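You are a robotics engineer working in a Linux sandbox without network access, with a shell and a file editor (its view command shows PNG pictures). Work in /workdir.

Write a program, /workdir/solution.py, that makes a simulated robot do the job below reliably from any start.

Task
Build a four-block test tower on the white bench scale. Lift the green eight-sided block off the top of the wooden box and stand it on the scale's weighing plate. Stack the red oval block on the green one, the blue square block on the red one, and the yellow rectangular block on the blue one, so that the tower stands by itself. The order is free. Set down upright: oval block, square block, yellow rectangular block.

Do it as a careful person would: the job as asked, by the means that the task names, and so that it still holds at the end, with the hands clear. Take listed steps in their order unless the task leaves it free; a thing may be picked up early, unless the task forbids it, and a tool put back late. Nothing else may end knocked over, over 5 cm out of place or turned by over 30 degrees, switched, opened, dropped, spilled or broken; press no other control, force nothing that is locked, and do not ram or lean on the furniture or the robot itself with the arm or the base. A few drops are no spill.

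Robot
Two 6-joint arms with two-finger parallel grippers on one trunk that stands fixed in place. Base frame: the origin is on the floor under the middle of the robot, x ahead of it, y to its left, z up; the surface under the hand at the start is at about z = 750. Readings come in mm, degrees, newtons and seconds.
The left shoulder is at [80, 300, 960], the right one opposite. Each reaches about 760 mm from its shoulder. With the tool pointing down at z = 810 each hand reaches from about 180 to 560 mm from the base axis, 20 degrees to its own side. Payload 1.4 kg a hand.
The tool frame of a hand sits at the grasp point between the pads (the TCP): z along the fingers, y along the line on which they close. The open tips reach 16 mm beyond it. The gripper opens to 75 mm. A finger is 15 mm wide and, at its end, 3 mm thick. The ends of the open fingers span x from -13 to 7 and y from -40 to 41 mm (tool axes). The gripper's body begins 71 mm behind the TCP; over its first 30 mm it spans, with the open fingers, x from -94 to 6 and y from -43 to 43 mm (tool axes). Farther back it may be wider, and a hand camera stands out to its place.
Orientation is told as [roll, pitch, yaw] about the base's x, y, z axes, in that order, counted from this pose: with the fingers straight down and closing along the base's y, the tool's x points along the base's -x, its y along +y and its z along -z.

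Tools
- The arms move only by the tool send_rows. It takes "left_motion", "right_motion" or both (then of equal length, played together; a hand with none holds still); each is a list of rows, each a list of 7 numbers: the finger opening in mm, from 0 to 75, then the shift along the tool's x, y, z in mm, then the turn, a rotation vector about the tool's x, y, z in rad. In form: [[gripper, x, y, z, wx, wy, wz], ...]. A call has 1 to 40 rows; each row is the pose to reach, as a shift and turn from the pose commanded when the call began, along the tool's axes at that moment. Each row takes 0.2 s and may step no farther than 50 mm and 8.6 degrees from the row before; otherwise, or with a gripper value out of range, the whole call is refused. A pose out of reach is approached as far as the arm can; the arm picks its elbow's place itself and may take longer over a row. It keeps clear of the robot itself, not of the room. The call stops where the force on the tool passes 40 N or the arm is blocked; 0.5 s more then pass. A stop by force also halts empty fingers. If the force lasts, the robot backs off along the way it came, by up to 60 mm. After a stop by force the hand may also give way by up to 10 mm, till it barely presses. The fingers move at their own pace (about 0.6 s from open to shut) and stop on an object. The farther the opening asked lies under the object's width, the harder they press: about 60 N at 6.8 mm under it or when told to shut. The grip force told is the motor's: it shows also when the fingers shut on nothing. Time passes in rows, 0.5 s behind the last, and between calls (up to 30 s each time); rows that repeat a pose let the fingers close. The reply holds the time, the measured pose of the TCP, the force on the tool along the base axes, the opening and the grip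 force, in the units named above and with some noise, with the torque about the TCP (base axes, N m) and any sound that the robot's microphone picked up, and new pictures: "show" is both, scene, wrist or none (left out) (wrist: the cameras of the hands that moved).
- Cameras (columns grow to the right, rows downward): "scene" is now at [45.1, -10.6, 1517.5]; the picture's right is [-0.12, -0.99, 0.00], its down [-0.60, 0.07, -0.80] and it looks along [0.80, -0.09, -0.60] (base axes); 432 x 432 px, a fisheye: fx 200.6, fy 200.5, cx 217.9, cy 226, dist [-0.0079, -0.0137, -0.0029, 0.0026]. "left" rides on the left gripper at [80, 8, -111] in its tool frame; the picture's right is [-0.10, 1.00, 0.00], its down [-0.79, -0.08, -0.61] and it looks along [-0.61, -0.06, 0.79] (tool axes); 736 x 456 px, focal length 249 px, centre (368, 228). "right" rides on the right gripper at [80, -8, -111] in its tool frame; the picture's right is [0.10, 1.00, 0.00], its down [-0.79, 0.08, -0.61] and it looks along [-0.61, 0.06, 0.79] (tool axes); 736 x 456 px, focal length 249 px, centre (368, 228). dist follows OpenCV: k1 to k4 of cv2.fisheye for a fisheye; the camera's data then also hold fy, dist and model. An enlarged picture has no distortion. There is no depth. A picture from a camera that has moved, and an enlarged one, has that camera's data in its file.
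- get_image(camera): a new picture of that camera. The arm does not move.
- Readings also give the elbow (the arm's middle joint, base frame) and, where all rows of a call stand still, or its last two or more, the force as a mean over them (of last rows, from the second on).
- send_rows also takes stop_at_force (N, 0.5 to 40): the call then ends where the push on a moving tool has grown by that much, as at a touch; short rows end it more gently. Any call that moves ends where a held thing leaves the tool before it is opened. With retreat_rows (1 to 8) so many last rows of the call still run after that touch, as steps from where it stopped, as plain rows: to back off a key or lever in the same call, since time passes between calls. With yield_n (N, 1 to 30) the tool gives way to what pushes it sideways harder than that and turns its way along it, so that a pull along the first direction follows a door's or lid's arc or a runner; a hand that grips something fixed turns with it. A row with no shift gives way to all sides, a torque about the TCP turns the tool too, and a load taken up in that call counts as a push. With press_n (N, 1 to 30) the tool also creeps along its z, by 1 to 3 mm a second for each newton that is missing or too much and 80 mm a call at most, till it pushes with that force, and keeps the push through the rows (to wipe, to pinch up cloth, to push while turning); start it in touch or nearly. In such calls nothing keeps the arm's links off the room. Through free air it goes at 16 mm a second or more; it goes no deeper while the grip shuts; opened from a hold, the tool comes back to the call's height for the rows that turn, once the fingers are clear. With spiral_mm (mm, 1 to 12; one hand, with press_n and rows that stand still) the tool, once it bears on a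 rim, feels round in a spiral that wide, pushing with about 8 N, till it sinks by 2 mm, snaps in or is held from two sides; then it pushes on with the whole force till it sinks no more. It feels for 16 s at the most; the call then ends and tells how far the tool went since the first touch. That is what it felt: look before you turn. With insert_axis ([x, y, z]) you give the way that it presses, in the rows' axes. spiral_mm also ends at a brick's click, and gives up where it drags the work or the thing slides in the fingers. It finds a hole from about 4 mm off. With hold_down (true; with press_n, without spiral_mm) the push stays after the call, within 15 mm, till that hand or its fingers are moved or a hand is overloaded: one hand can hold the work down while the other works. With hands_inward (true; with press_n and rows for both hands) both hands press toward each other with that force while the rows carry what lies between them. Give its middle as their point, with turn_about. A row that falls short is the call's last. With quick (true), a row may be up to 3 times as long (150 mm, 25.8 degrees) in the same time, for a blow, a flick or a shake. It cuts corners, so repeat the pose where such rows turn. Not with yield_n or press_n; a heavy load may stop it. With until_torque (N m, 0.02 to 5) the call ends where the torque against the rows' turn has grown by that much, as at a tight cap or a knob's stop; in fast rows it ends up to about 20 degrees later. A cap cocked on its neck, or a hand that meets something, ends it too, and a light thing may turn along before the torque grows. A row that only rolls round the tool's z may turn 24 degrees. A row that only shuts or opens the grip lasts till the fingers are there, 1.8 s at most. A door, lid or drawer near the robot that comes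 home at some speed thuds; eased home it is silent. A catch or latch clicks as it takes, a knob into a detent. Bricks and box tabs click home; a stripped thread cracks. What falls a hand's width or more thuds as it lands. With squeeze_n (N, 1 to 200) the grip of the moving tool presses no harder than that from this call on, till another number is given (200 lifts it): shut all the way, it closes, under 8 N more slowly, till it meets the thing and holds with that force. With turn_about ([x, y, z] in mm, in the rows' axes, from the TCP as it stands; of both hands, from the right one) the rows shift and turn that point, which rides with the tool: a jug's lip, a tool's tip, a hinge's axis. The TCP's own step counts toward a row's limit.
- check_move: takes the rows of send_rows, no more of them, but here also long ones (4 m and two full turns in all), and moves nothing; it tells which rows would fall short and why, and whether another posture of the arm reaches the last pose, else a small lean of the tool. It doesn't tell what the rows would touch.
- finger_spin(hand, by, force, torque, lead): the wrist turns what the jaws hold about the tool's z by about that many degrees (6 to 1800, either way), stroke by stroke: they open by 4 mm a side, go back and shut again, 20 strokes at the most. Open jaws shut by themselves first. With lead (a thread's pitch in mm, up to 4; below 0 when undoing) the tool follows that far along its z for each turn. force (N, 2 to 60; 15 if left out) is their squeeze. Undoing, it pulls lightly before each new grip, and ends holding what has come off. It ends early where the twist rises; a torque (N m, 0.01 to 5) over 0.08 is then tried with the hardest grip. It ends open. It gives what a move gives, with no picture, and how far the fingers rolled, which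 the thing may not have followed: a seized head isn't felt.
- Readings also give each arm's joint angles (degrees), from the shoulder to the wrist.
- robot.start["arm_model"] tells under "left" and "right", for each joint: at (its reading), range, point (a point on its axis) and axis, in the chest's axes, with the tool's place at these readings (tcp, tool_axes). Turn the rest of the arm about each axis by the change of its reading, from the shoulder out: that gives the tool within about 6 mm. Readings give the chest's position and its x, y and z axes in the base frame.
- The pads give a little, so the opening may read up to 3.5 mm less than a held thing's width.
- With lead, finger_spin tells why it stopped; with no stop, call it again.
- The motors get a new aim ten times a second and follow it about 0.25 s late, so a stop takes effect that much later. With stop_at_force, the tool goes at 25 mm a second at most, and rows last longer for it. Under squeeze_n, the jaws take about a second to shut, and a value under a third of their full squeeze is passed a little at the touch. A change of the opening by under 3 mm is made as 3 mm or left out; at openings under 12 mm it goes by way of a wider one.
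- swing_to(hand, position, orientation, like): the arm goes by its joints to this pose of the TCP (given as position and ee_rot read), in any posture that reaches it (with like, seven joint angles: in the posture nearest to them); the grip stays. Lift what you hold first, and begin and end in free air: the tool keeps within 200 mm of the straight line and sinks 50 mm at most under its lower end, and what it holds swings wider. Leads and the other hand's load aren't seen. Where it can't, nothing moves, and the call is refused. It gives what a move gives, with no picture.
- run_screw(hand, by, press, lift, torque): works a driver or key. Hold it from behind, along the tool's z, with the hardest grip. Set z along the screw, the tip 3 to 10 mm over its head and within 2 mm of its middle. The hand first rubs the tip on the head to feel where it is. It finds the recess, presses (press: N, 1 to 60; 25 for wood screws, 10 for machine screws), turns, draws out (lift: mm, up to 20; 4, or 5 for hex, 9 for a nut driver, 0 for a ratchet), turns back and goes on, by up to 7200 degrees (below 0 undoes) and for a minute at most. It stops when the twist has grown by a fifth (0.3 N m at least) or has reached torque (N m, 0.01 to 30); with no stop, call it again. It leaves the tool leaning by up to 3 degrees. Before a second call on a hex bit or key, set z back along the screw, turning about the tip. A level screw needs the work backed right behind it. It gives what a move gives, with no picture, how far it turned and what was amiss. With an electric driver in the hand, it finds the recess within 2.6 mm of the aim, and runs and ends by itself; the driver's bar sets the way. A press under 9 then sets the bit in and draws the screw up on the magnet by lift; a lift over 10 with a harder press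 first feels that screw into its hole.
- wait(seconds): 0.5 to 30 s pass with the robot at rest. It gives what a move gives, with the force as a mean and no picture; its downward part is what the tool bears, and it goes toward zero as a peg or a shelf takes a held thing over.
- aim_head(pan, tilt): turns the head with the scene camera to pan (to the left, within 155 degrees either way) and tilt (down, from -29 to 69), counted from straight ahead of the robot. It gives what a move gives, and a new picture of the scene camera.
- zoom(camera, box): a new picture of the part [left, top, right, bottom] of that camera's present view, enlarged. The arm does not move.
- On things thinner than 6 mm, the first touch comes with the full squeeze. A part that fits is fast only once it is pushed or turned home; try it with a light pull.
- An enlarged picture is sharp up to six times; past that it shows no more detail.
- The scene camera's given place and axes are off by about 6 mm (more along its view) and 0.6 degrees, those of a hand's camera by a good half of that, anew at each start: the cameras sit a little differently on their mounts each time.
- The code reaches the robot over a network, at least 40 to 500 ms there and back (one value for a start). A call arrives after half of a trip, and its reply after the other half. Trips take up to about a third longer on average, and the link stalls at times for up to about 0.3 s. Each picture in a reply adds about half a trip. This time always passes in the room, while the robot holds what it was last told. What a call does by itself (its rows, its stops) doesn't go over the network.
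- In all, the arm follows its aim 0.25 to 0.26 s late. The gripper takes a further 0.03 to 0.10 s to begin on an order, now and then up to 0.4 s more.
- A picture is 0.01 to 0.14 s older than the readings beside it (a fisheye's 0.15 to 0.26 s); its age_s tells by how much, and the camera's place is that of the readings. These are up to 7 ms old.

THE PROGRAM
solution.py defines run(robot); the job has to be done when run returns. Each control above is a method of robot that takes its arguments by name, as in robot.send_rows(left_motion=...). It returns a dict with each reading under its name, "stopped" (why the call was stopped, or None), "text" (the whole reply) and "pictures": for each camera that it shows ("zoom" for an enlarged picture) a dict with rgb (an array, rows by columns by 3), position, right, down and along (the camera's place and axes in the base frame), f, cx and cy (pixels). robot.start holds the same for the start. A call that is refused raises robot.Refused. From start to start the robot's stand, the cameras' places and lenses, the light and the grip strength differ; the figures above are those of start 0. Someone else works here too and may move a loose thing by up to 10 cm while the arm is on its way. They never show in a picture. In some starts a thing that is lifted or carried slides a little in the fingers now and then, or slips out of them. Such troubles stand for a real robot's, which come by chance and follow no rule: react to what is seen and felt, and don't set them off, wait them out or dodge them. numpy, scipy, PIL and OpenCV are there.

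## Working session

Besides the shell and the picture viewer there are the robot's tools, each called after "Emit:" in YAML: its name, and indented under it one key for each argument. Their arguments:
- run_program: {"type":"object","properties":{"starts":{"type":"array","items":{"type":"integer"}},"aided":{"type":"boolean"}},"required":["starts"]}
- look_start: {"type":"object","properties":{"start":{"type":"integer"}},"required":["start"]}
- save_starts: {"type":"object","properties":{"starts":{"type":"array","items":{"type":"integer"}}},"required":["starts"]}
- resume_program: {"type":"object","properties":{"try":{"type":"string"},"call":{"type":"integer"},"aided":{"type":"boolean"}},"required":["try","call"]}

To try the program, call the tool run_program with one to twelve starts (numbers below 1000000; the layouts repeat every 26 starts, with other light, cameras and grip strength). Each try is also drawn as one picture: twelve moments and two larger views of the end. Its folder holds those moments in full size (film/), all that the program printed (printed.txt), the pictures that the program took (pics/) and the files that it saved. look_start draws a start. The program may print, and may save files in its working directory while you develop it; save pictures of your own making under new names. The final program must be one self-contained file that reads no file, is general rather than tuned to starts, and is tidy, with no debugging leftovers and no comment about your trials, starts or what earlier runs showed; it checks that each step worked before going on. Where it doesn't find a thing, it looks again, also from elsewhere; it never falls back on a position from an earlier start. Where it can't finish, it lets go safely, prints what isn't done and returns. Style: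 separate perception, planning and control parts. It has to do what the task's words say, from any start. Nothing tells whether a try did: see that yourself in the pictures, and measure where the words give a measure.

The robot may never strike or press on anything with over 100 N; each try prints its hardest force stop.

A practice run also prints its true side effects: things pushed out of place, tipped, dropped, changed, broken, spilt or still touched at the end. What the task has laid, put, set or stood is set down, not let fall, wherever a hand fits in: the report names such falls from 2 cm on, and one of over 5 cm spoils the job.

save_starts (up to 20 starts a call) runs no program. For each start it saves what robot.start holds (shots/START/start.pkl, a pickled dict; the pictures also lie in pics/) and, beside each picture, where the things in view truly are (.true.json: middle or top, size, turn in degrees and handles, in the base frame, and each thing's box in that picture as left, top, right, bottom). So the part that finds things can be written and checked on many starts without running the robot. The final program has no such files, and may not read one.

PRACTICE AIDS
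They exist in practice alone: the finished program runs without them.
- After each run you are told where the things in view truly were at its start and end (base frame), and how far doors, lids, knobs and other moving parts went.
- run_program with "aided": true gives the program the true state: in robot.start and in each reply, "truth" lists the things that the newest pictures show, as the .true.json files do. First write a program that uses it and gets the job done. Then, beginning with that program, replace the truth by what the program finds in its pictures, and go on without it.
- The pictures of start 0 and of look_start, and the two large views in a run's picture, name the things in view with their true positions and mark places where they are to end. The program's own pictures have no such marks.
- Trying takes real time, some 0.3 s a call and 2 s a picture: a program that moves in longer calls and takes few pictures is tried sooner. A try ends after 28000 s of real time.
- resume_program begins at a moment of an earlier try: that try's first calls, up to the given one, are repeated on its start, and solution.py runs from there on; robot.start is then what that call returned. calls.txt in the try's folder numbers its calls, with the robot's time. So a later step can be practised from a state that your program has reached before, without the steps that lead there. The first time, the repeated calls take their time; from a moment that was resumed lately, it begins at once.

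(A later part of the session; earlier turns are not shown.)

Emit:
run_program:
  starts: [0,1,2,3,5,6]
  aided: true

```text
start 0: the program ran to its end; ended at 103 s after 73 calls; force stops 0; side effects: none; picture: runs/004_start0/film.png
truly, at the start (base frame, mm): octagon block middle [594.0, 47.0, 913.0], turned -90.0 degrees; bench scale pan top [588.0, -150.0, 768.0], turned -90.0 degrees; oval block middle [550.0, 250.0, 770.0], turned -90.0 degrees; square block middle [430.0, 10.0, 764.0], turned -90.0 degrees; rectangle block middle [450.0, 200.0, 770.0], turned -90.0 degrees; sliding lid middle [602.0, 151.0, 829.0], slid to -0.0 (shut 0.0, open 120.0); bench scale middle [570.0, -150.0, 759.0], turned -90.0 degrees; clover block middle [580.0, 88.0, 814.0], turned -4.0 degrees; hexagon block middle [575.0, 92.0, 776.0], turned -70.0 degrees; shape sorter box middle [618.0, 92.0, 821.0], turned -74.0 degrees; diamond block middle [587.0, 39.0, 819.0], turned -40.0 degrees; round peg middle [535.0, -590.0, 784.0], turned -90.0 degrees; mobile phone middle [727.0, -395.0, 754.0], turned -94.0 degrees; square peg middle [535.0, -640.0, 784.0], turned -90.0 degrees; sorting tray middle [500.0, -650.0, 762.0], turned -90.0 degrees; hexagonal peg middle [535.0, -690.0, 784.0], turned -90.0 degrees
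truly, at the end (base frame, mm): octagon block middle [594.0, 47.0, 913.0], turned -90.0 degrees; bench scale pan top [588.0, -150.0, 768.0], turned -90.0 degrees; oval block middle [550.0, 250.0, 770.0], turned -90.0 degrees; square block middle [430.0, 10.0, 764.0], turned -90.0 degrees; rectangle block middle [450.0, 200.0, 770.0], turned -90.0 degrees; bench scale middle [570.0, -150.0, 759.0], turned -90.0 degrees; diamond block middle [587.0, 39.0, 819.0], turned -40.0 degrees; parallelogram block middle [585.0, 51.0, 779.0], turned -70.0 degrees; shape sorter box middle [618.0, 92.0, 821.0], turned -74.0 degrees; clover block middle [580.0, 88.0, 814.0], turned -4.0 degrees; sliding lid middle [602.0, 151.0, 829.0], slid to -0.0 (shut 0.0, open 120.0); mobile phone middle [727.0, -395.0, 754.0], turned -94.0 degrees; trapezoid block middle [648.0, 140.0, 779.0], turned 106.0 degrees; round power plug middle [718.0, 471.0, 771.0], turned -100.0 degrees
truly, parts that move: sliding lid slides from 0 (shut) to 120 (open) mm: -0 at the start, -0 to -0 on the way, -0 at the end; bench scale tare button slides from 0 (shut) to 2 (open) mm: -0 at the start, -0 to -0 on the way, -0 at the end
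yc right t 70.2 cmd [ 577.9 -166.1  902.3] err [-0.6  0.4 -6.9] rerr [-0.4  0.8 -0.3] F [4.6, 2.5, -0.2] g 75.0 0.0 q [14.3, 42.5, 0.0, 68.2, 38.3, 89.0, -0.7] None
cyc right t 71.1 cmd [ 577.2 -164.1  900.9] err [-0.1 -1.  -6.2] rerr [-0.3  0.6 -0.1] F [6.0, 1.9, 0.8] g 75.0 0.1 q [14.4, 42.5, 0.0, 68.4, 38.2, 89.1, -0.7] None
cyc right t 72.1 cmd [ 576.5 -162.   899.5] err [-0.2 -1.6 -5.1] rerr [-0.2  0.4  0.1] F [4.0, 1.1, 0.1] g 75.0 0.0 q [14.6, 42.5, 0.0, 68.4, 38.3, 89.2, -0.6] None
cyc right t 73.1 cmd [ 575.8 -160.   898.1] err [-0.3 -2.6 -1.6] rerr [0.  0.3 0.3] F [3.7, 1.1, -0.1] g 75.0 0.1 q [14.7, 42.5, 0.0, 67.8, 39.1, 89.2, -0.6] None
cyc right t 74.1 cmd [ 575.  -157.9  896.7] err [-0.7 -1.7 -0.4] rerr [0.3 0.2 0.2] F [-2.3, -0.8, -0.3] g 75.0 0.0 q [15.1, 42.5, 0.0, 67.8, 39.1, 89.4, -0.1] None
cyc right t 75.1 cmd [ 574.3 -155.9  895.4] err [-0.8 -1.2  0.8] rerr [ 0.1 -0.1  0.2] F [-4.1, -1.7, -0.2] g 75.0 0.1 q [15.5, 42.6, 0.0, 67.7, 39.3, 90.0, 0.3] None
cyc right t 76.1 cmd [ 573.5 -153.9  894. ] err [-0.6 -1.3  2.5] rerr [ 0.3 -0.4  0.3] F [-1.9, -1.1, -0.1] g 75.0 0.0 q [15.8, 42.6, 0.0, 67.7, 39.3, 90.1, 0.5] None
dith2 right t 80.3 cmd [ 581.2 -150.2  905. ] err [-0.9 -1.3 -2.1] rerr [-0.1  0.5  0.1] F [-5.4, -2.1, -1.9] g 75.0 0.0 q [16.1, 43.1, 0.0, 65.9, 39.2, 91.0, 1.5] None
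dith1 right t 82.9 cmd [ 569.4 -155.7  888.2] err [-0.7 -0.6 -0.2] rerr [-0.   0.1 -0.2] F [-2.3, -0.9, 0.3] g 75.0 0.0 q [16.1, 43.7, 0.0, 67.1, 40.7, 91.2, -0.1] None
dith2 right t 87.1 cmd [ 573.7 -149.   900.6] err [ 0.5  0.2 -0.3] rerr [ 0.1 -0.  -0. ] F [0.5, 0.6, 0.2] g 75.0 0.0 q [16.6, 42.4, 0.0, 67.3, 39.1, 91.1, 1.0] None
dith1 right t 89.7 cmd [ 581.8 -156.2  902.1] err [-1.5 -0.3 -4.1] rerr [-0.1  0.4  0.1] F [-2.1, -1.1, -0.9] g 75.0 0.1 q [15.6, 43.3, 0.0, 66.4, 38.9, 90.8, 1.1] None
dith2 right t 93.9 cmd [ 565.3 -154.9  889. ] err [-0.6 -0.8 -2.7] rerr [-0.1  0.2 -0.1] F [3.6, 1.7, 0.6] g 75.0 0.1 q [16.1, 43.2, 0.0, 68.1, 40.6, 90.9, 1.1] None
dith1 right t 96.5 cmd [ 574.3 -150.4  899.6] err [-0.6 -0.8 -2.9] rerr [-0.   0.2 -0.2] F [2.2, 0.4, 0.0] g 75.0 0.1 q [16.3, 43.2, 0.0, 66.4, 40.1, 90.5, 0.6] None
dith2 right t 100.7 cmd [ 570.1 -155.8  882.4] err [ 0.6 -0.9 -1.9] rerr [ 0.1 -0.   0. ] F [-6.3, -0.8, -2.1] g 75.0 0.1 q [15.8, 44.2, 0.0, 67.8, 39.2, 90.5, 0.4] None
dith1 right t 103.3 cmd [ 570.8 -151.   897. ] err [-1.1 -0.7 -3.9] rerr [-0.2  0.6 -0. ] F [1.9, 0.3, -0.4] g 75.0 0.0 q [16.1, 43.4, 0.0, 66.5, 40.9, 90.0, 1.1] None

start 1: the program ran to its end; ended at 115 s after 73 calls; force stops 0; side effects: none; picture: runs/004_start1/film.png
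truly, at the start (base frame, mm): octagon block middle [544.0, 47.0, 913.0], turned -90.0 degrees; bench scale pan top [538.0, -150.0, 768.0], turned -90.0 degrees; oval block middle [500.0, 250.0, 770.0], turned -90.0 degrees; square block middle [380.0, 10.0, 764.0], turned -90.0 degrees; rectangle block middle [400.0, 200.0, 770.0], turned -90.0 degrees; bench scale tare button middle [434.0, -205.0, 769.0], slid to -0.0 (shut 0.0, open 2.0); sliding lid middle [552.0, 151.0, 829.0], slid to -0.0 (shut 0.0, open 120.0); bench scale middle [520.0, -150.0, 759.0], turned -90.0 degrees; clover block middle [530.0, 88.0, 814.0], turned -4.0 degrees; hexagon block middle [525.0, 92.0, 776.0], turned -70.0 degrees; shape sorter box middle [568.0, 92.0, 821.0], turned -74.0 degrees; diamond block middle [537.0, 39.0, 819.0], turned -40.0 degrees; round peg middle [485.0, -590.0, 784.0], turned -90.0 degrees; mobile phone middle [677.0, -395.0, 754.0], turned -94.0 degrees; square peg middle [485.0, -640.0, 784.0], turned -90.0 degrees; sorting tray middle [450.0, -650.0, 762.0], turned -90.0 degrees
truly, at the end (base frame, mm): octagon block middle [544.0, 47.0, 913.0], turned -90.0 degrees; bench scale pan top [538.0, -150.0, 768.0], turned -90.0 degrees; oval block middle [500.0, 250.0, 770.0], turned -90.0 degrees; square block middle [380.0, 10.0, 764.0], turned -90.0 degrees; rectangle block middle [400.0, 200.0, 770.0], turned -90.0 degrees; bench scale middle [520.0, -150.0, 759.0], turned -90.0 degrees; diamond block middle [537.0, 39.0, 819.0], turned -40.0 degrees; parallelogram block middle [535.0, 51.0, 779.0], turned -70.0 degrees; shape sorter box middle [568.0, 92.0, 821.0], turned -74.0 degrees; clover block middle [530.0, 88.0, 814.0], turned -4.0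 degrees; pentagon block middle [611.0, 98.0, 779.0], turned -54.0 degrees; sliding lid middle [552.0, 151.0, 829.0], slid to -0.0 (shut 0.0, open 120.0); mobile phone middle [677.0, -395.0, 754.0], turned -94.0 degrees; trapezoid block middle [598.0, 140.0, 779.0], turned 106.0 degrees; network plug middle [672.0, 447.0, 776.0], turned -100.0 degrees; round power plug middle [668.0, 471.0, 771.0], turned -100.0 degrees
truly, parts that move: bench scale tare button slides from 0 (shut) to 2 (open) mm: -0 at the start, -0 to -0 on the way, -0 at the end; sliding lid slides from 0 (shut) to 120 (open) mm: -0 at the start, -0 to -0 on the way, -0 at the end
] None
cyc right t 79.4 cmd [ 526.9 -164.8  900.9] err [-0.4 -0.4 -5.9] rerr [-0.6  0.7 -0.1] F [7.7, 3.9, 1.0] g 75.0 0.0 q [16.1, 30.9, 0.0, 87.3, 30.9, 90.0, 0.6] None
cyc right t 80.6 cmd [ 526.3 -163.   899.8] err [-0.4 -1.2 -5.3] rerr [-0.4  0.6 -0.1] F [1.1, 0.2, 0.1] g 75.0 0.0 q [16.2, 30.9, 0.0, 87.4, 30.9, 90.1, 0.8] None
cyc right t 81.7 cmd [ 525.8 -161.2  898.6] err [-0.4 -2.  -4.1] rerr [-0.2  0.2  0.1] F [3.9, 0.2, -0.3] g 75.0 0.0 q [16.4, 30.9, 0.0, 87.4, 30.9, 90.1, 0.9] None
cyc right t 82.8 cmd [ 525.2 -159.3  897.4] err [-1.5 -2.2 -2.4] rerr [-0.1  0.4  0.4] F [1.2, -0.6, -0.5] g 75.0 0.0 q [16.6, 30.9, 0.0, 87.2, 31.5, 90.2, 1.0] None
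cyc right t 84.0 cmd [ 524.7 -157.5  896.3] err [-1.4 -1.   0.5] rerr [0.2 0.1 0.2] F [-4.8, -1.7, -1.0] g 75.0 0.1 q [17.0, 30.9, 0.0, 86.7, 31.9, 90.4, 1.6] None
cyc right t 85.1 cmd [ 524.1 -155.7  895.1] err [-1.  -1.5  1.4] rerr [ 0.4 -0.1  0.4] F [-1.4, -1.1, 1.1] g 75.0 0.1 q [17.1, 30.9, 0.0, 86.7, 31.9, 90.4, 1.7] None
cyc right t 86.3 cmd [ 523.5 -153.9  894. ] err [-0.9 -1.7  2.9] rerr [ 0.3 -0.4  0.3] F [-4.6, -2.8, 1.0] g 75.0 0.1 q [17.5, 30.9, 0.0, 86.7, 31.9, 91.0, 2.0] None
dith2 right t 90.7 cmd [ 531.7 -150.   904.6] err [-0.7  0.5  0. ] rerr [0.1 0.  0.1] F [0.0, 1.2, 0.2] g 75.0 0.1 q [18.1, 31.2, 0.0, 85.1, 31.3, 91.9, 3.3] None
dith1 right t 93.4 cmd [ 519.4 -156.   888.6] err [-0.5 -1.4 -1.4] rerr [-0.1  0.1 -0. ] F [-3.7, -1.1, -0.2] g 75.0 0.0 q [17.9, 32.2, 0.0, 86.3, 33.0, 92.0, 1.2] None
dith2 right t 97.7 cmd [ 523.5 -149.6  899.9] err [ 0.2  0.2 -0.5] rerr [0.1 0.1 0.2] F [1.9, 1.0, 0.0] g 75.0 0.0 q [18.4, 30.9, 0.0, 86.3, 31.7, 91.9, 2.3] None
dith1 right t 100.5 cmd [ 532.3 -155.5  901.8] err [-0.7 -0.2 -1.3] rerr [-0.   0.3  0. ] F [-1.7, -0.9, -0.5] g 75.0 0.0 q [17.3, 31.8, 0.0, 84.9, 31.8, 91.6, 2.6] None
dith2 right t 104.8 cmd [ 514.9 -155.5  888.9] err [-0.  -0.4 -1. ] rerr [0.1 0.1 0. ] F [1.1, 0.4, 0.1] g 75.0 0.0 q [17.9, 31.7, 0.0, 86.9, 33.2, 91.7, 2.6] None
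dith1 right t 107.5 cmd [ 524.7 -150.6  899.3] err [-1.5 -0.6 -3.1] rerr [-0.1  0.5  0. ] F [-0.4, -0.2, -1.0] g 75.0 0.1 q [18.1, 31.8, 0.0, 85.2, 33.0, 91.4, 2.0] None
dith2 right t 111.9 cmd [ 519.7 -156.1  883.2] err [-0.6 -0.3 -1.5] rerr [-0.1  0.2  0.1] F [-0.5, 0.2, -0.4] g 75.0 0.1 q [17.7, 32.7, 0.0, 86.8, 32.2, 91.6, 1.9] None
dith1 right t 114.6 cmd [ 520.9 -151.2  896.7] err [-1.3 -0.2 -1.7] rerr [-0.2  0.4 -0. ] F [-5.4, -1.5, -1.0] g 75.0 0.0 q [18.0, 31.7, 0.0, 85.5, 33.5, 90.9, 2.7] None

start 2: the program ran to its end; ended at 105 s after 73 calls; force stops 0; side effects: none; picture: runs/004_start2/film.png
truly, at the start (base frame, mm): octagon block middle [544.0, -53.0, 913.0], turned -90.0 degrees; bench scale pan top [538.0, -250.0, 768.0], turned -90.0 degrees; oval block middle [500.0, 150.0, 770.0], turned -90.0 degrees; square block middle [380.0, -90.0, 764.0], turned -90.0 degrees; rectangle block middle [400.0, 100.0, 770.0], turned -90.0 degrees; bench scale tare button middle [434.0, -305.0, 769.0], slid to -0.0 (shut 0.0, open 2.0); bench scale middle [520.0, -250.0, 759.0], turned -90.0 degrees; diamond block middle [537.0, -61.0, 819.0], turned -40.0 degrees; network plug middle [672.0, 347.0, 776.0], turned -100.0 degrees; sliding lid middle [552.0, 51.0, 829.0], slid to -0.0 (shut 0.0, open 120.0); round power plug middle [668.0, 371.0, 771.0], turned -100.0 degrees; clover block middle [530.0, -12.0, 814.0], turned -4.0 degrees; star block middle [581.0, -47.0, 779.0], turned -59.0 degrees; shape sorter box middle [568.0, -8.0, 821.0], turned -74.0 degrees; hexagon block middle [525.0, -8.0, 776.0], turned -70.0 degrees; trapezoid block middle [598.0, 40.0, 779.0], turned 106.0 degrees
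truly, at the end (base frame, mm): octagon block middle [544.0, -53.0, 913.0], turned -90.0 degrees; bench scale pan top [538.0, -250.0, 768.0], turned -90.0 degrees; oval block middle [500.0, 150.0, 770.0], turned -90.0 degrees; square block middle [380.0, -90.0, 764.0], turned -90.0 degrees; rectangle block middle [400.0, 100.0, 770.0], turned -90.0 degrees; bench scale middle [520.0, -250.0, 759.0], turned -90.0 degrees; bench scale tare button middle [434.0, -305.0, 769.0], slid to -0.0 (shut 0.0, open 2.0); diamond block middle [537.0, -61.0, 819.0], turned -40.0 degrees; parallelogram block middle [535.0, -49.0, 779.0], turned -70.0 degrees; shape sorter box middle [568.0, -8.0, 821.0], turned -74.0 degrees; clover block middle [530.0, -12.0, 814.0], turned -4.0 degrees; pentagon block middle [611.0, -2.0, 779.0], turned -54.0 degrees; sliding lid middle [552.0, 51.0, 829.0], slid to -0.0 (shut 0.0, open 120.0); mobile phone middle [677.0, -495.0, 754.0], turned -94.0 degrees; trapezoid block middle [598.0, 40.0, 779.0], turned 106.0 degrees; network plug middle [672.0, 347.0, 776.0], turned -100.0 degrees
truly, parts that move: bench scale tare button slides from 0 (shut) to 2 (open) mm: -0 at the start, -0 to -0 on the way, -0 at the end; sliding lid slides from 0 (shut) to 120 (open) mm: -0 at the start, -0 to -0 on the way, -0 at the end
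one
cyc right t 71.4 cmd [ 524.4 -264.6  900.6] err [-0.1  0.9 -5.7] rerr [-0.3  1.  -0.3] F [3.5, 1.2, 0.1] g 75.1 0.1 q [3.1, 27.0, 0.0, 93.3, 29.4, 83.6, -10.3] None
cyc right t 72.4 cmd [ 524.3 -262.8  899.5] err [-0.2  0.1 -4.9] rerr [-0.1  0.7 -0.2] F [4.2, -0.2, 0.4] g 75.1 0.1 q [3.3, 27.0, 0.0, 93.3, 29.4, 83.6, -10.3] None
cyc right t 73.4 cmd [ 524.2 -261.   898.4] err [-0.1 -0.4 -3.6] rerr [-0.1  0.5  0.1] F [2.8, -0.8, 0.8] g 75.1 0.0 q [3.5, 27.0, 0.0, 93.3, 29.4, 83.7, -10.2] None
cyc right t 74.4 cmd [ 524.  -259.2  897.3] err [-1.5 -1.  -3.1] rerr [0.1 0.6 0.3] F [-2.5, 0.0, -0.7] g 75.1 0.0 q [3.6, 27.0, 0.0, 93.2, 29.9, 83.7, -10.2] None
cyc right t 75.4 cmd [ 523.9 -257.5  896.2] err [-1.4 -1.2 -1.8] rerr [0.2 0.2 0.5] F [-1.6, 0.5, -0.8] g 75.1 0.2 q [3.8, 27.0, 0.0, 93.2, 29.9, 83.7, -10.1] None
cyc right t 76.5 cmd [ 523.7 -255.7  895.1] err [-1.1 -0.7  0.2] rerr [-0.  -0.1  0.1] F [-8.5, -1.8, -0.7] g 75.1 0.0 q [4.3, 27.0, 0.0, 92.9, 30.2, 84.6, -9.4] None
cyc right t 77.5 cmd [ 523.5 -253.9  894. ] err [-1.4 -0.8  1.4] rerr [ 0.2 -0.3  0.3] F [-7.8, -1.5, -0.7] g 75.1 0.0 q [4.5, 27.1, 0.0, 92.8, 30.4, 84.6, -9.2] None
dith2 right t 81.7 cmd [ 532.4 -252.1  904.2] err [-1.3  0.2 -1. ] rerr [-0.1  0.2  0. ] F [0.1, 0.1, 1.0] g 75.1 0.1 q [5.0, 27.1, 0.0, 91.4, 29.7, 85.5, -8.1] None
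dith1 right t 84.3 cmd [ 519.2 -255.1  888.7] err [-2.3  0.1 -0.7] rerr [-0.   0.4 -0.1] F [-1.8, 0.1, -0.4] g 75.1 0.1 q [4.9, 28.0, 0.0, 92.4, 31.9, 85.5, -9.9] None
dith2 right t 88.5 cmd [ 524.4 -250.   899.5] err [-0.5 -0.9 -0.6] rerr [ 0.1  0.1 -0.1] F [-0.2, 1.0, -0.4] g 75.1 0.1 q [5.3, 26.7, 0.0, 92.7, 30.0, 85.5, -8.9] None
dith1 right t 91.2 cmd [ 531.9 -257.3  901.7] err [-1.1 -0.3 -1.4] rerr [-0.1  0.2 -0.1] F [-7.4, -0.2, -0.7] g 75.1 0.1 q [4.3, 27.5, 0.0, 91.4, 29.9, 85.3, -8.7] None
dith2 right t 95.4 cmd [ 514.5 -253.6  888.9] err [0.1 0.6 0.5] rerr [ 0.  -0.2  0.2] F [0.6, 0.5, 0.3] g 75.1 0.0 q [5.0, 27.3, 0.0, 93.2, 31.5, 85.3, -8.7] None
dith1 right t 98.0 cmd [ 525.5 -251.1  899.2] err [-1.3  0.1 -3. ] rerr [-0.1  0.6 -0. ] F [-1.4, 0.8, -1.5] g 75.1 0.1 q [5.1, 27.7, 0.0, 91.4, 31.3, 85.0, -9.2] None
dith2 right t 102.2 cmd [ 519.2 -255.1  883.5] err [-0.2  0.6 -0.5] rerr [-0.1  0.1 -0.1] F [3.7, 0.9, 1.3] g 75.1 0.1 q [4.7, 28.5, 0.0, 92.9, 30.5, 85.1, -9.2] None
dith1 right t 104.8 cmd [ 521.5 -250.7  896.7] err [-1.1 -0.2 -2.1] rerr [-0.1  0.4 -0.1] F [1.6, -0.3, 0.0] g 75.1 0.0 q [4.9, 27.5, 0.0, 91.9, 31.6, 84.4, -8.6] None

start 3: the program ran to its end; ended at 88 s after 73 calls; force stops 0; side effects: none; picture: runs/004_start3/film.png
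truly, at the start (base frame, mm): octagon block middle [544.0, -3.0, 913.0], turned -90.0 degrees; bench scale pan top [538.0, -200.0, 768.0], turned -90.0 degrees; oval block middle [500.0, 200.0, 770.0], turned -90.0 degrees; square block middle [380.0, -40.0, 764.0], turned -90.0 degrees; rectangle block middle [400.0, 150.0, 770.0], turned -90.0 degrees; bench scale tare button middle [434.0, -255.0, 769.0], slid to -0.0 (shut 0.0, open 2.0); bench scale middle [520.0, -200.0, 759.0], turned -90.0 degrees; sliding lid middle [552.0, 101.0, 829.0], slid to -0.0 (shut 0.0, open 120.0); clover block middle [530.0, 38.0, 814.0], turned -4.0 degrees; hexagon block middle [525.0, 42.0, 776.0], turned -70.0 degrees; diamond block middle [537.0, -11.0, 819.0], turned -40.0 degrees; shape sorter box middle [568.0, 42.0, 821.0], turned -74.0 degrees; mobile phone middle [677.0, -445.0, 754.0], turned -94.0 degrees; round peg middle [485.0, -640.0, 784.0], turned -90.0 degrees; sorting tray middle [450.0, -700.0, 762.0], turned -90.0 degrees; power lead middle [814.0, 263.0, 746.0]
truly, at the end (base frame, mm): octagon block middle [544.0, -3.0, 913.0], turned -90.0 degrees; bench scale pan top [538.0, -200.0, 768.0], turned -90.0 degrees; oval block middle [500.0, 200.0, 770.0], turned -90.0 degrees; square block middle [380.0, -40.0, 764.0], turned -90.0 degrees; rectangle block middle [400.0, 150.0, 770.0], turned -90.0 degrees; bench scale middle [520.0, -200.0, 759.0], turned -90.0 degrees; diamond block middle [537.0, -11.0, 819.0], turned -40.0 degrees; parallelogram block middle [535.0, 1.0, 779.0], turned -70.0 degrees; shape sorter box middle [568.0, 42.0, 821.0], turned -74.0 degrees; clover block middle [530.0, 38.0, 814.0], turned -4.0 degrees; pentagon block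 middle [611.0, 48.0, 779.0], turned -54.0 degrees; sliding lid middle [552.0, 101.0, 829.0], slid to -0.0 (shut 0.0, open 120.0); mobile phone middle [677.0, -445.0, 754.0], turned -94.0 degrees; trapezoid block middle [598.0, 90.0, 779.0], turned 106.0 degrees; network plug middle [672.0, 397.0, 776.0], turned -100.0 degrees; round power plug middle [668.0, 421.0, 771.0], turned -100.0 degrees
truly, parts that move: bench scale tare button slides from 0 (shut) to 2 (open) mm: -0 at the start, -0 to -0 on the way, -0 at the end; sliding lid slides from 0 (shut) to 120 (open) mm: -0 at the start, -0 to -0 on the way, -0 at the end

cyc right t 57.2 cmd [ 525.6 -214.7  900.7] err [-1.1  1.  -6. ] rerr [-0.4  1.3 -0.1] F [3.1, 0.5, 0.4] g 75.0 0.0 q [9.8, 28.4, 0.0, 91.1, 30.0, 86.7, -4.7] None
cyc right t 58.0 cmd [ 525.3 -212.9  899.6] err [-0.8 -0.6 -5. ] rerr [-0.2  1.   0. ] F [4.4, 1.0, -0.1] g 75.0 0.1 q [9.9, 28.4, 0.0, 91.1, 30.0, 86.8, -4.7] None
cyc right t 58.8 cmd [ 524.9 -211.1  898.5] err [-1.6 -0.1 -4.5] rerr [-0.2  0.8  0.2] F [2.3, -0.7, -0.8] g 75.0 0.0 q [10.2, 28.4, 0.0, 91.1, 30.1, 86.9, -4.5] None
cyc right t 59.6 cmd [ 524.6 -209.3  897.3] err [-1.5 -0.3 -3.2] rerr [0.1 0.5 0.3] F [0.1, -0.1, -0.9] g 75.0 0.0 q [10.3, 28.4, 0.0, 91.1, 30.1, 86.9, -4.4] None
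cyc right t 60.4 cmd [ 524.2 -207.5  896.2] err [-1.6 -0.5 -2.3] rerr [0.3 0.3 0.2] F [1.1, 0.3, -0.7] g 75.0 0.1 q [10.6, 28.4, 0.0, 91.1, 30.1, 87.2, -3.9] None
cyc right t 61.2 cmd [ 523.9 -205.7  895.1] err [-2.  -0.1 -0.5] rerr [0.1 0.1 0.4] F [-3.4, -1.5, -0.8] g 75.0 0.1 q [11.0, 28.5, 0.0, 90.9, 30.6, 87.5, -3.8] None
cyc right t 62.0 cmd [ 523.5 -203.9  894. ] err [-1.6 -0.5  1.1] rerr [ 0.4 -0.1  0.3] F [-2.8, -1.3, -0.2] g 75.0 0.1 q [11.1, 28.5, 0.0, 90.7, 30.7, 87.6, -3.4] None
dith2 right t 66.0 cmd [ 532.1 -201.   904.4] err [0.1 0.  1. ] rerr [-0.1  0.1 -0.1] F [0.6, -0.6, -0.4] g 75.0 0.0 q [11.7, 28.6, 0.0, 88.8, 30.3, 88.9, -2.3] None
dith1 right t 68.4 cmd [ 519.3 -205.6  888.7] err [-0.6 -0.2 -0.1] rerr [-0.1  0.3 -0.1] F [-0.3, 0.2, 0.1] g 75.0 0.1 q [11.6, 29.6, 0.0, 89.8, 32.3, 89.0, -4.0] None
dith2 right t 72.4 cmd [ 523.9 -199.8  899.7] err [-1.8 -0.3 -2.7] rerr [0.  0.4 0. ] F [-3.9, -0.6, -0.9] g 75.0 0.0 q [12.1, 28.2, 0.0, 90.9, 30.3, 88.8, -3.0] None
dith1 right t 74.8 cmd [ 532.2 -206.4  901.7] err [-1.8 -0.  -2.2] rerr [-0.2  0.3  0.1] F [0.8, 0.2, 0.0] g 75.0 0.1 q [11.0, 28.9, 0.0, 89.4, 30.2, 88.5, -3.0] None
dith2 right t 78.8 cmd [ 514.7 -204.6  888.9] err [-0.9 -0.3 -0.2] rerr [0.1 0.2 0.1] F [-2.3, -0.2, 0.4] g 75.0 0.1 q [11.5, 28.8, 0.0, 91.0, 32.2, 88.3, -2.9] None
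dith1 right t 81.3 cmd [ 525.1 -200.8  899.3] err [-2.7 -1.5 -3.1] rerr [-0.1  0.5 -0. ] F [-2.3, -0.2, -0.3] g 75.0 0.1 q [11.6, 28.8, 0.0, 89.9, 31.4, 88.2, -3.6] None
dith2 right t 85.3 cmd [ 519.4 -205.6  883.4] err [-0.5  0.3  0.2] rerr [-0.1  0.2  0. ] F [-1.6, -0.1, -0.8] g 75.0 0.0 q [11.4, 29.9, 0.0, 90.7, 31.0, 88.4, -3.5] None
dith1 right t 87.7 cmd [ 521.2 -201.   896.7] err [-1.3 -0.  -2.5] rerr [-0.   0.4  0.1] F [-1.2, 0.5, -0.8] g 75.0 0.3 q [11.6, 28.9, 0.0, 90.0, 31.8, 87.5, -2.9] None

start 5: the program ran to its end; ended at 95 s after 73 calls; force stops 0; side effects: none; picture: runs/004_start5/film.png
truly, at the start (base frame, mm): octagon block middle [544.0, 47.0, 913.0], turned -90.0 degrees; bench scale pan top [538.0, -150.0, 768.0], turned -90.0 degrees; oval block middle [500.0, 250.0, 770.0], turned -90.0 degrees; square block middle [380.0, 10.0, 764.0], turned -90.0 degrees; rectangle block middle [400.0, 200.0, 770.0], turned -90.0 degrees; bench scale tare button middle [434.0, -205.0, 769.0], slid to -0.0 (shut 0.0, open 2.0); sliding lid middle [552.0, 151.0, 829.0], slid to -0.0 (shut 0.0, open 120.0); bench scale middle [520.0, -150.0, 759.0], turned -90.0 degrees; clover block middle [530.0, 88.0, 814.0], turned -4.0 degrees; hexagon block middle [525.0, 92.0, 776.0], turned -70.0 degrees; shape sorter box middle [568.0, 92.0, 821.0], turned -74.0 degrees; diamond block middle [537.0, 39.0, 819.0], turned -40.0 degrees; round peg middle [485.0, -590.0, 784.0], turned -90.0 degrees; mobile phone middle [677.0, -395.0, 754.0], turned -94.0 degrees; square peg middle [485.0, -640.0, 784.0], turned -90.0 degrees; sorting tray middle [450.0, -650.0, 762.0], turned -90.0 degrees
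truly, at the end (base frame, mm): octagon block middle [544.0, 47.0, 913.0], turned -90.0 degrees; bench scale pan top [538.0, -150.0, 768.0], turned -90.0 degrees; oval block middle [500.0, 250.0, 770.0], turned -90.0 degrees; square block middle [380.0, 10.0, 764.0], turned -90.0 degrees; rectangle block middle [400.0, 200.0, 770.0], turned -90.0 degrees; bench scale middle [520.0, -150.0, 759.0], turned -90.0 degrees; diamond block middle [537.0, 39.0, 819.0], turned -40.0 degrees; parallelogram block middle [535.0, 51.0, 779.0], turned -70.0 degrees; shape sorter box middle [568.0, 92.0, 821.0], turned -74.0 degrees; clover block middle [530.0, 88.0, 814.0], turned -4.0 degrees; pentagon block middle [611.0, 98.0, 779.0], turned -54.0 degrees; sliding lid middle [552.0, 151.0, 829.0], slid to -0.0 (shut 0.0, open 120.0); mobile phone middle [677.0, -395.0, 754.0], turned -94.0 degrees; trapezoid block middle [598.0, 140.0, 779.0], turned 106.0 degrees; round power plug middle [668.0, 471.0, 771.0], turned -100.0 degrees
truly, parts that move: bench scale tare button slides from 0 (shut) to 2 (open) mm: -0 at the start, -0 to -0 on the way, -0 at the end; sliding lid slides from 0 (shut) to 120 (open) mm: -0 at the start, -0 to -0 on the way, -0 at the end
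 None
cyc right t 62.7 cmd [ 526.9 -164.8  900.9] err [-0.7  0.3 -5.1] rerr [-0.4  0.9 -0.2] F [9.4, 4.7, 0.4] g 75.1 0.2 q [16.1, 31.0, 0.0, 87.0, 31.2, 89.8, 0.8] None
cyc right t 63.6 cmd [ 526.3 -163.   899.8] err [-0.3 -1.  -3.9] rerr [-0.2  0.5 -0. ] F [3.2, 1.0, 0.0] g 75.1 0.0 q [16.2, 30.8, 0.0, 87.2, 31.1, 89.9, 0.8] None
cyc right t 64.5 cmd [ 525.8 -161.2  898.6] err [-0.1 -1.7 -3. ] rerr [-0.1  0.2  0.2] F [0.4, 1.1, -1.1] g 75.1 0.0 q [16.4, 30.9, 0.0, 87.2, 31.1, 90.0, 0.8] None
cyc right t 65.4 cmd [ 525.2 -159.3  897.4] err [-0.8 -2.1 -2.2] rerr [ 0.   0.3 -0.1] F [-2.9, -1.0, -0.6] g 75.1 0.1 q [16.6, 30.9, 0.0, 87.1, 31.4, 90.2, 1.3] None
cyc right t 66.3 cmd [ 524.7 -157.5  896.3] err [-0.9 -1.7 -1.1] rerr [0.2 0.  0.1] F [-2.8, -1.6, -0.5] g 75.1 0.0 q [16.9, 30.9, 0.0, 87.1, 31.4, 90.3, 1.5] None
cyc right t 67.2 cmd [ 524.1 -155.7  895.1] err [-0.4 -1.2  2. ] rerr [ 0.2 -0.2  0.1] F [-9.1, -4.2, -1.9] g 75.1 0.0 q [17.2, 31.1, 0.0, 86.2, 32.2, 90.7, 1.8] None
cyc right t 68.0 cmd [ 523.5 -153.9  894. ] err [ 0.5 -1.7  3.5] rerr [ 0.5 -0.4  0.3] F [-0.5, -1.2, 0.8] g 75.1 0.0 q [17.4, 31.1, 0.0, 86.2, 32.2, 90.8, 2.0] None
dith2 right t 72.1 cmd [ 531.7 -150.   904.6] err [-1.1  0.1 -2.5] rerr [-0.   0.3  0. ] F [-0.7, -0.4, -1.0] g 75.1 0.0 q [18.0, 31.4, 0.0, 85.2, 31.3, 91.9, 3.2] None
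dith1 right t 74.6 cmd [ 519.4 -156.   888.6] err [-1.4  0.3 -1.8] rerr [-0.1  0.3 -0. ] F [-3.0, -0.3, -1.0] g 75.1 0.3 q [18.1, 32.3, 0.0, 86.2, 33.3, 92.1, 1.5] None
dith2 right t 78.7 cmd [ 523.5 -149.6  899.9] err [-2.6 -1.4 -3. ] rerr [-0.3  0.5  0. ] F [-3.1, -0.9, -1.0] g 75.1 0.0 q [18.4, 30.8, 0.0, 86.7, 31.9, 92.2, 2.4] None
dith1 right t 81.2 cmd [ 532.3 -155.5  901.8] err [-1.9  0.2 -2.5] rerr [-0.2  0.2  0.1] F [-2.6, -1.1, -1.9] g 75.1 0.1 q [17.4, 31.6, 0.0, 85.3, 31.5, 91.8, 2.6] None
dith2 right t 85.3 cmd [ 514.9 -155.5  888.9] err [0.9 0.2 0.6] rerr [ 0. -0. -0.] F [2.4, -0.3, 0.8] g 75.1 0.0 q [18.0, 31.8, 0.0, 86.3, 33.7, 91.8, 2.7] None
dith1 right t 87.8 cmd [ 524.7 -150.6  899.3] err [ 0.   0.2 -0.9] rerr [ 0.   0.1 -0.2] F [-0.2, 0.2, -1.0] g 75.1 0.1 q [18.1, 31.7, 0.0, 85.0, 32.9, 91.5, 2.2] None
dith2 right t 91.9 cmd [ 519.7 -156.1  883.2] err [0.5 1.1 0.2] rerr [ 0.2 -0.2  0.1] F [1.2, 1.4, 0.9] g 75.1 0.2 q [17.8, 32.5, 0.0, 86.7, 31.9, 91.4, 2.0] None
dith1 right t 94.6 cmd [ 520.9 -151.2  896.7] err [-1.5 -0.2 -4.5] rerr [-0.1  0.5  0. ] F [-5.5, -1.7, -1.9] g 75.1 0.1 q [17.9, 31.9, 0.0, 85.8, 33.1, 90.8, 2.7] None

start 6: the program ran to its end; ended at 103 s after 73 calls; force stops 0; side effects: none; picture: runs/004_start6/film.png
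truly, at the start (base frame, mm): octagon block middle [544.0, -53.0, 913.0], turned -90.0 degrees; bench scale pan top [538.0, -250.0, 768.0], turned -90.0 degrees; oval block middle [500.0, 150.0, 770.0], turned -90.0 degrees; square block middle [380.0, -90.0, 764.0], turned -90.0 degrees; rectangle block middle [400.0, 100.0, 770.0], turned -90.0 degrees; bench scale tare button middle [434.0, -305.0, 769.0], slid to -0.0 (shut 0.0, open 2.0); bench scale middle [520.0, -250.0, 759.0], turned -90.0 degrees; diamond block middle [537.0, -61.0, 819.0], turned -40.0 degrees; sliding lid middle [552.0, 51.0, 829.0], slid to -0.0 (shut 0.0, open 120.0); network plug middle [672.0, 347.0, 776.0], turned -100.0 degrees; round power plug middle [668.0, 371.0, 771.0], turned -100.0 degrees; clover block middle [530.0, -12.0, 814.0], turned -4.0 degrees; star block middle [581.0, -47.0, 779.0], turned -59.0 degrees; shape sorter box middle [568.0, -8.0, 821.0], turned -74.0 degrees; hexagon block middle [525.0, -8.0, 776.0], turned -70.0 degrees; triangle block middle [618.0, -31.0, 779.0], turned -40.0 degrees
truly, at the end (base frame, mm): octagon block middle [544.0, -53.0, 913.0], turned -90.0 degrees; bench scale pan top [538.0, -250.0, 768.0], turned -90.0 degrees; oval block middle [500.0, 150.0, 770.0], turned -90.0 degrees; square block middle [380.0, -90.0, 764.0], turned -90.0 degrees; rectangle block middle [400.0, 100.0, 770.0], turned -90.0 degrees; bench scale middle [520.0, -250.0, 759.0], turned -90.0 degrees; bench scale tare button middle [434.0, -305.0, 769.0], slid to -0.0 (shut 0.0, open 2.0); diamond block middle [537.0, -61.0, 819.0], turned -40.0 degrees; parallelogram block middle [535.0, -49.0, 779.0], turned -70.0 degrees; shape sorter box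 middle [568.0, -8.0, 821.0], turned -74.0 degrees; clover block middle [530.0, -12.0, 814.0], turned -4.0 degrees; hexagon block middle [525.0, -8.0, 776.0], turned -70.0 degrees; pentagon block middle [611.0, -2.0, 779.0], turned -54.0 degrees; sliding lid middle [552.0, 51.0, 829.0], slid to -0.0 (shut 0.0, open 120.0); mobile phone middle [677.0, -495.0, 754.0], turned -94.0 degrees; trapezoid block middle [598.0, 40.0, 779.0], turned 106.0 degrees
truly, parts that move: bench scale tare button slides from 0 (shut) to 2 (open) mm: -0 at the start, -0 to -0 on the way, -0 at the end; sliding lid slides from 0 (shut) to 120 (open) mm: -0 at the start, -0 to -0 on the way, -0 at the end
t t 70.0 cmd [ 524.4 -264.6  900.6] err [-0.2 -0.1 -4.5] rerr [-0.2  0.7 -0.1] F [7.4, 1.1, 0.7] g 75.1 0.0 q [2.9, 26.6, 0.0, 93.7, 29.0, 83.3, -10.7] None
cyc right t 71.0 cmd [ 524.3 -262.8  899.5] err [-0.  -0.5 -3.8] rerr [-0.1  0.3 -0. ] F [2.7, 0.0, -0.7] g 75.1 0.1 q [3.1, 26.6, 0.0, 93.7, 29.0, 83.4, -10.5] None
cyc right t 72.0 cmd [ 524.2 -261.   898.4] err [-1.5 -1.6 -3.4] rerr [-0.   0.4  0.2] F [-1.1, 0.0, -1.5] g 75.1 0.0 q [3.3, 26.6, 0.0, 93.7, 29.3, 83.4, -10.5] None
cyc right t 73.0 cmd [ 524.  -259.2  897.3] err [-2.  -1.6 -1.8] rerr [ 0.2  0.3 -0.1] F [-7.4, -1.2, -1.7] g 75.1 0.1 q [3.5, 26.7, 0.0, 93.5, 29.7, 83.6, -9.9] None
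cyc right t 74.0 cmd [ 523.9 -257.5  896.2] err [-0.7 -0.8  1.3] rerr [ 0.1 -0.2  0.3] F [-3.2, -0.2, -0.6] g 75.1 0.1 q [3.9, 26.6, 0.0, 93.1, 29.9, 84.0, -9.9] None
cyc right t 75.0 cmd [ 523.7 -255.7  895.1] err [-0.4 -0.9  2.2] rerr [-0.  -0.4  0. ] F [-6.4, -1.6, -0.7] g 75.1 0.0 q [4.3, 26.8, 0.0, 92.8, 30.1, 84.5, -9.4] None
cyc right t 76.0 cmd [ 523.5 -253.9  894. ] err [ 0.3 -1.3  3.7] rerr [ 0.2 -0.7  0.3] F [-3.1, 0.2, -0.6] g 75.1 0.0 q [4.4, 26.9, 0.0, 92.6, 30.3, 84.5, -9.4] None
dith2 right t 80.2 cmd [ 532.4 -252.1  904.2] err [-1.5  0.2 -1.1] rerr [-0.2  0.3 -0. ] F [-5.2, -0.4, -1.6] g 75.1 0.1 q [5.0, 27.2, 0.0, 91.4, 29.8, 85.7, -8.1] None
dith1 right t 82.8 cmd [ 519.2 -255.1  888.7] err [-2.   0.1 -1.3] rerr [0.1 0.3 0.2] F [-2.5, 0.2, -0.5] g 75.1 0.0 q [4.9, 28.0, 0.0, 92.5, 31.6, 85.4, -10.0] None
dith2 right t 87.1 cmd [ 524.4 -250.   899.5] err [-1.   0.4 -1.6] rerr [0.  0.2 0. ] F [-4.5, -0.4, -1.1] g 75.1 0.1 q [5.5, 26.8, 0.0, 92.8, 29.9, 85.6, -8.8] None
dith1 right t 89.7 cmd [ 531.9 -257.3  901.7] err [-1.6  1.1 -0.9] rerr [-0.   0.3  0.1] F [-6.2, -0.7, -1.1] g 75.1 0.1 q [4.4, 27.4, 0.0, 91.5, 29.9, 85.2, -8.6] None
dith2 right t 93.9 cmd [ 514.5 -253.6  888.9] err [-0.7  0.4 -2.3] rerr [ 0.1  0.3 -0. ] F [2.4, -0.2, 0.4] g 75.1 0.0 q [5.0, 27.6, 0.0, 93.3, 31.5, 85.2, -8.6] None
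dith1 right t 96.5 cmd [ 525.5 -251.1  899.2] err [-0.4 -0.2 -0.9] rerr [-0.1  0.1  0.1] F [1.0, 0.5, -0.2] g 75.1 0.0 q [5.1, 27.4, 0.0, 91.6, 31.0, 84.9, -9.5] None
dith2 right t 100.7 cmd [ 519.2 -255.1  883.5] err [ 0.3 -0.2 -1. ] rerr [-0.   0.  -0.1] F [0.1, -0.1, -0.7] g 75.1 0.0 q [4.6, 28.5, 0.0, 93.0, 30.3, 85.0, -9.3] None
dith1 right t 103.2 cmd [ 521.5 -250.7  896.7] err [-1.3 -0.4 -4.4] rerr [-0.1  0.4 -0. ] F [-1.8, -0.7, -1.7] g 75.1 0.0 q [4.9, 27.7, 0.0, 92.3, 31.2, 84.3, -8.7] None
```

```bash
cd /workdir; ls runs/004_start0/pics/*.png | tr '\n' ' '; python3 - <<'E'
import pickle,cv2,numpy as np
rows=[]
for s in [0,1,2,3,5,6]:
    l=pickle.load(open(f'runs/004_start{s}/log.pkl','rb'))
    ims=[e[4]['pictures']['zoom']['rgb'] for e in l if e[0]=='over' or e[0].startswith('sz')]
    rows.append(np.hstack([cv2.resize(ims[0],(288,288),interpolation=cv2.INTER_AREA)]+[i[72:360,72:360] for i in ims[1:]]))
cv2.imwrite('pics/m1.png',np.vstack(rows)[:,:,::-1])
rows=[]
for s in [0,1,2,3,5,6]:
    l=pickle.load(open(f'runs/004_start{s}/log.pkl','rb'))
    ims=[e[4]['pictures']['zoom']['rgb'] for e in l if e[0].startswith('z ')][:4]
    rows.append(np.hstack([cv2.resize(i,None,fx=.6,fy=.6,interpolation=cv2.INTER_AREA) for i in ims]))
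cv2.imwrite('pics/m2.png',np.vstack(rows)[:,:,::-1])
E
```

```text
runs/004_start0/pics/000_left.png runs/004_start0/pics/000_right.png runs/004_start0/pics/000_scene.png runs/004_start0/pics/003_scene.png runs/004_start0/pics/004_zoom.png runs/004_start0/pics/005_zoom.png runs/004_start0/pics/006_zoom.png runs/004_start0/pics/007_zoom.png runs/004_start0/pics/008_zoom.png runs/004_start0/pics/012_left.png runs/004_start0/pics/013_zoom.png runs/004_start0/pics/018_left.png runs/004_start0/pics/019_zoom.png runs/004_start0/pics/025_right.png runs/004_start0/pics/027_zoom.png runs/004_start0/pics/032_right.png runs/004_start0/pics/033_zoom.png runs/004_start0/pics/038_right.png runs/004_start0/pics/039_zoom.png runs/004_start0/pics/043_right.png runs/004_start0/pics/044_zoom.png runs/004_start0/pics/047_right.png runs/004_start0/pics/049_zoom.png 
```

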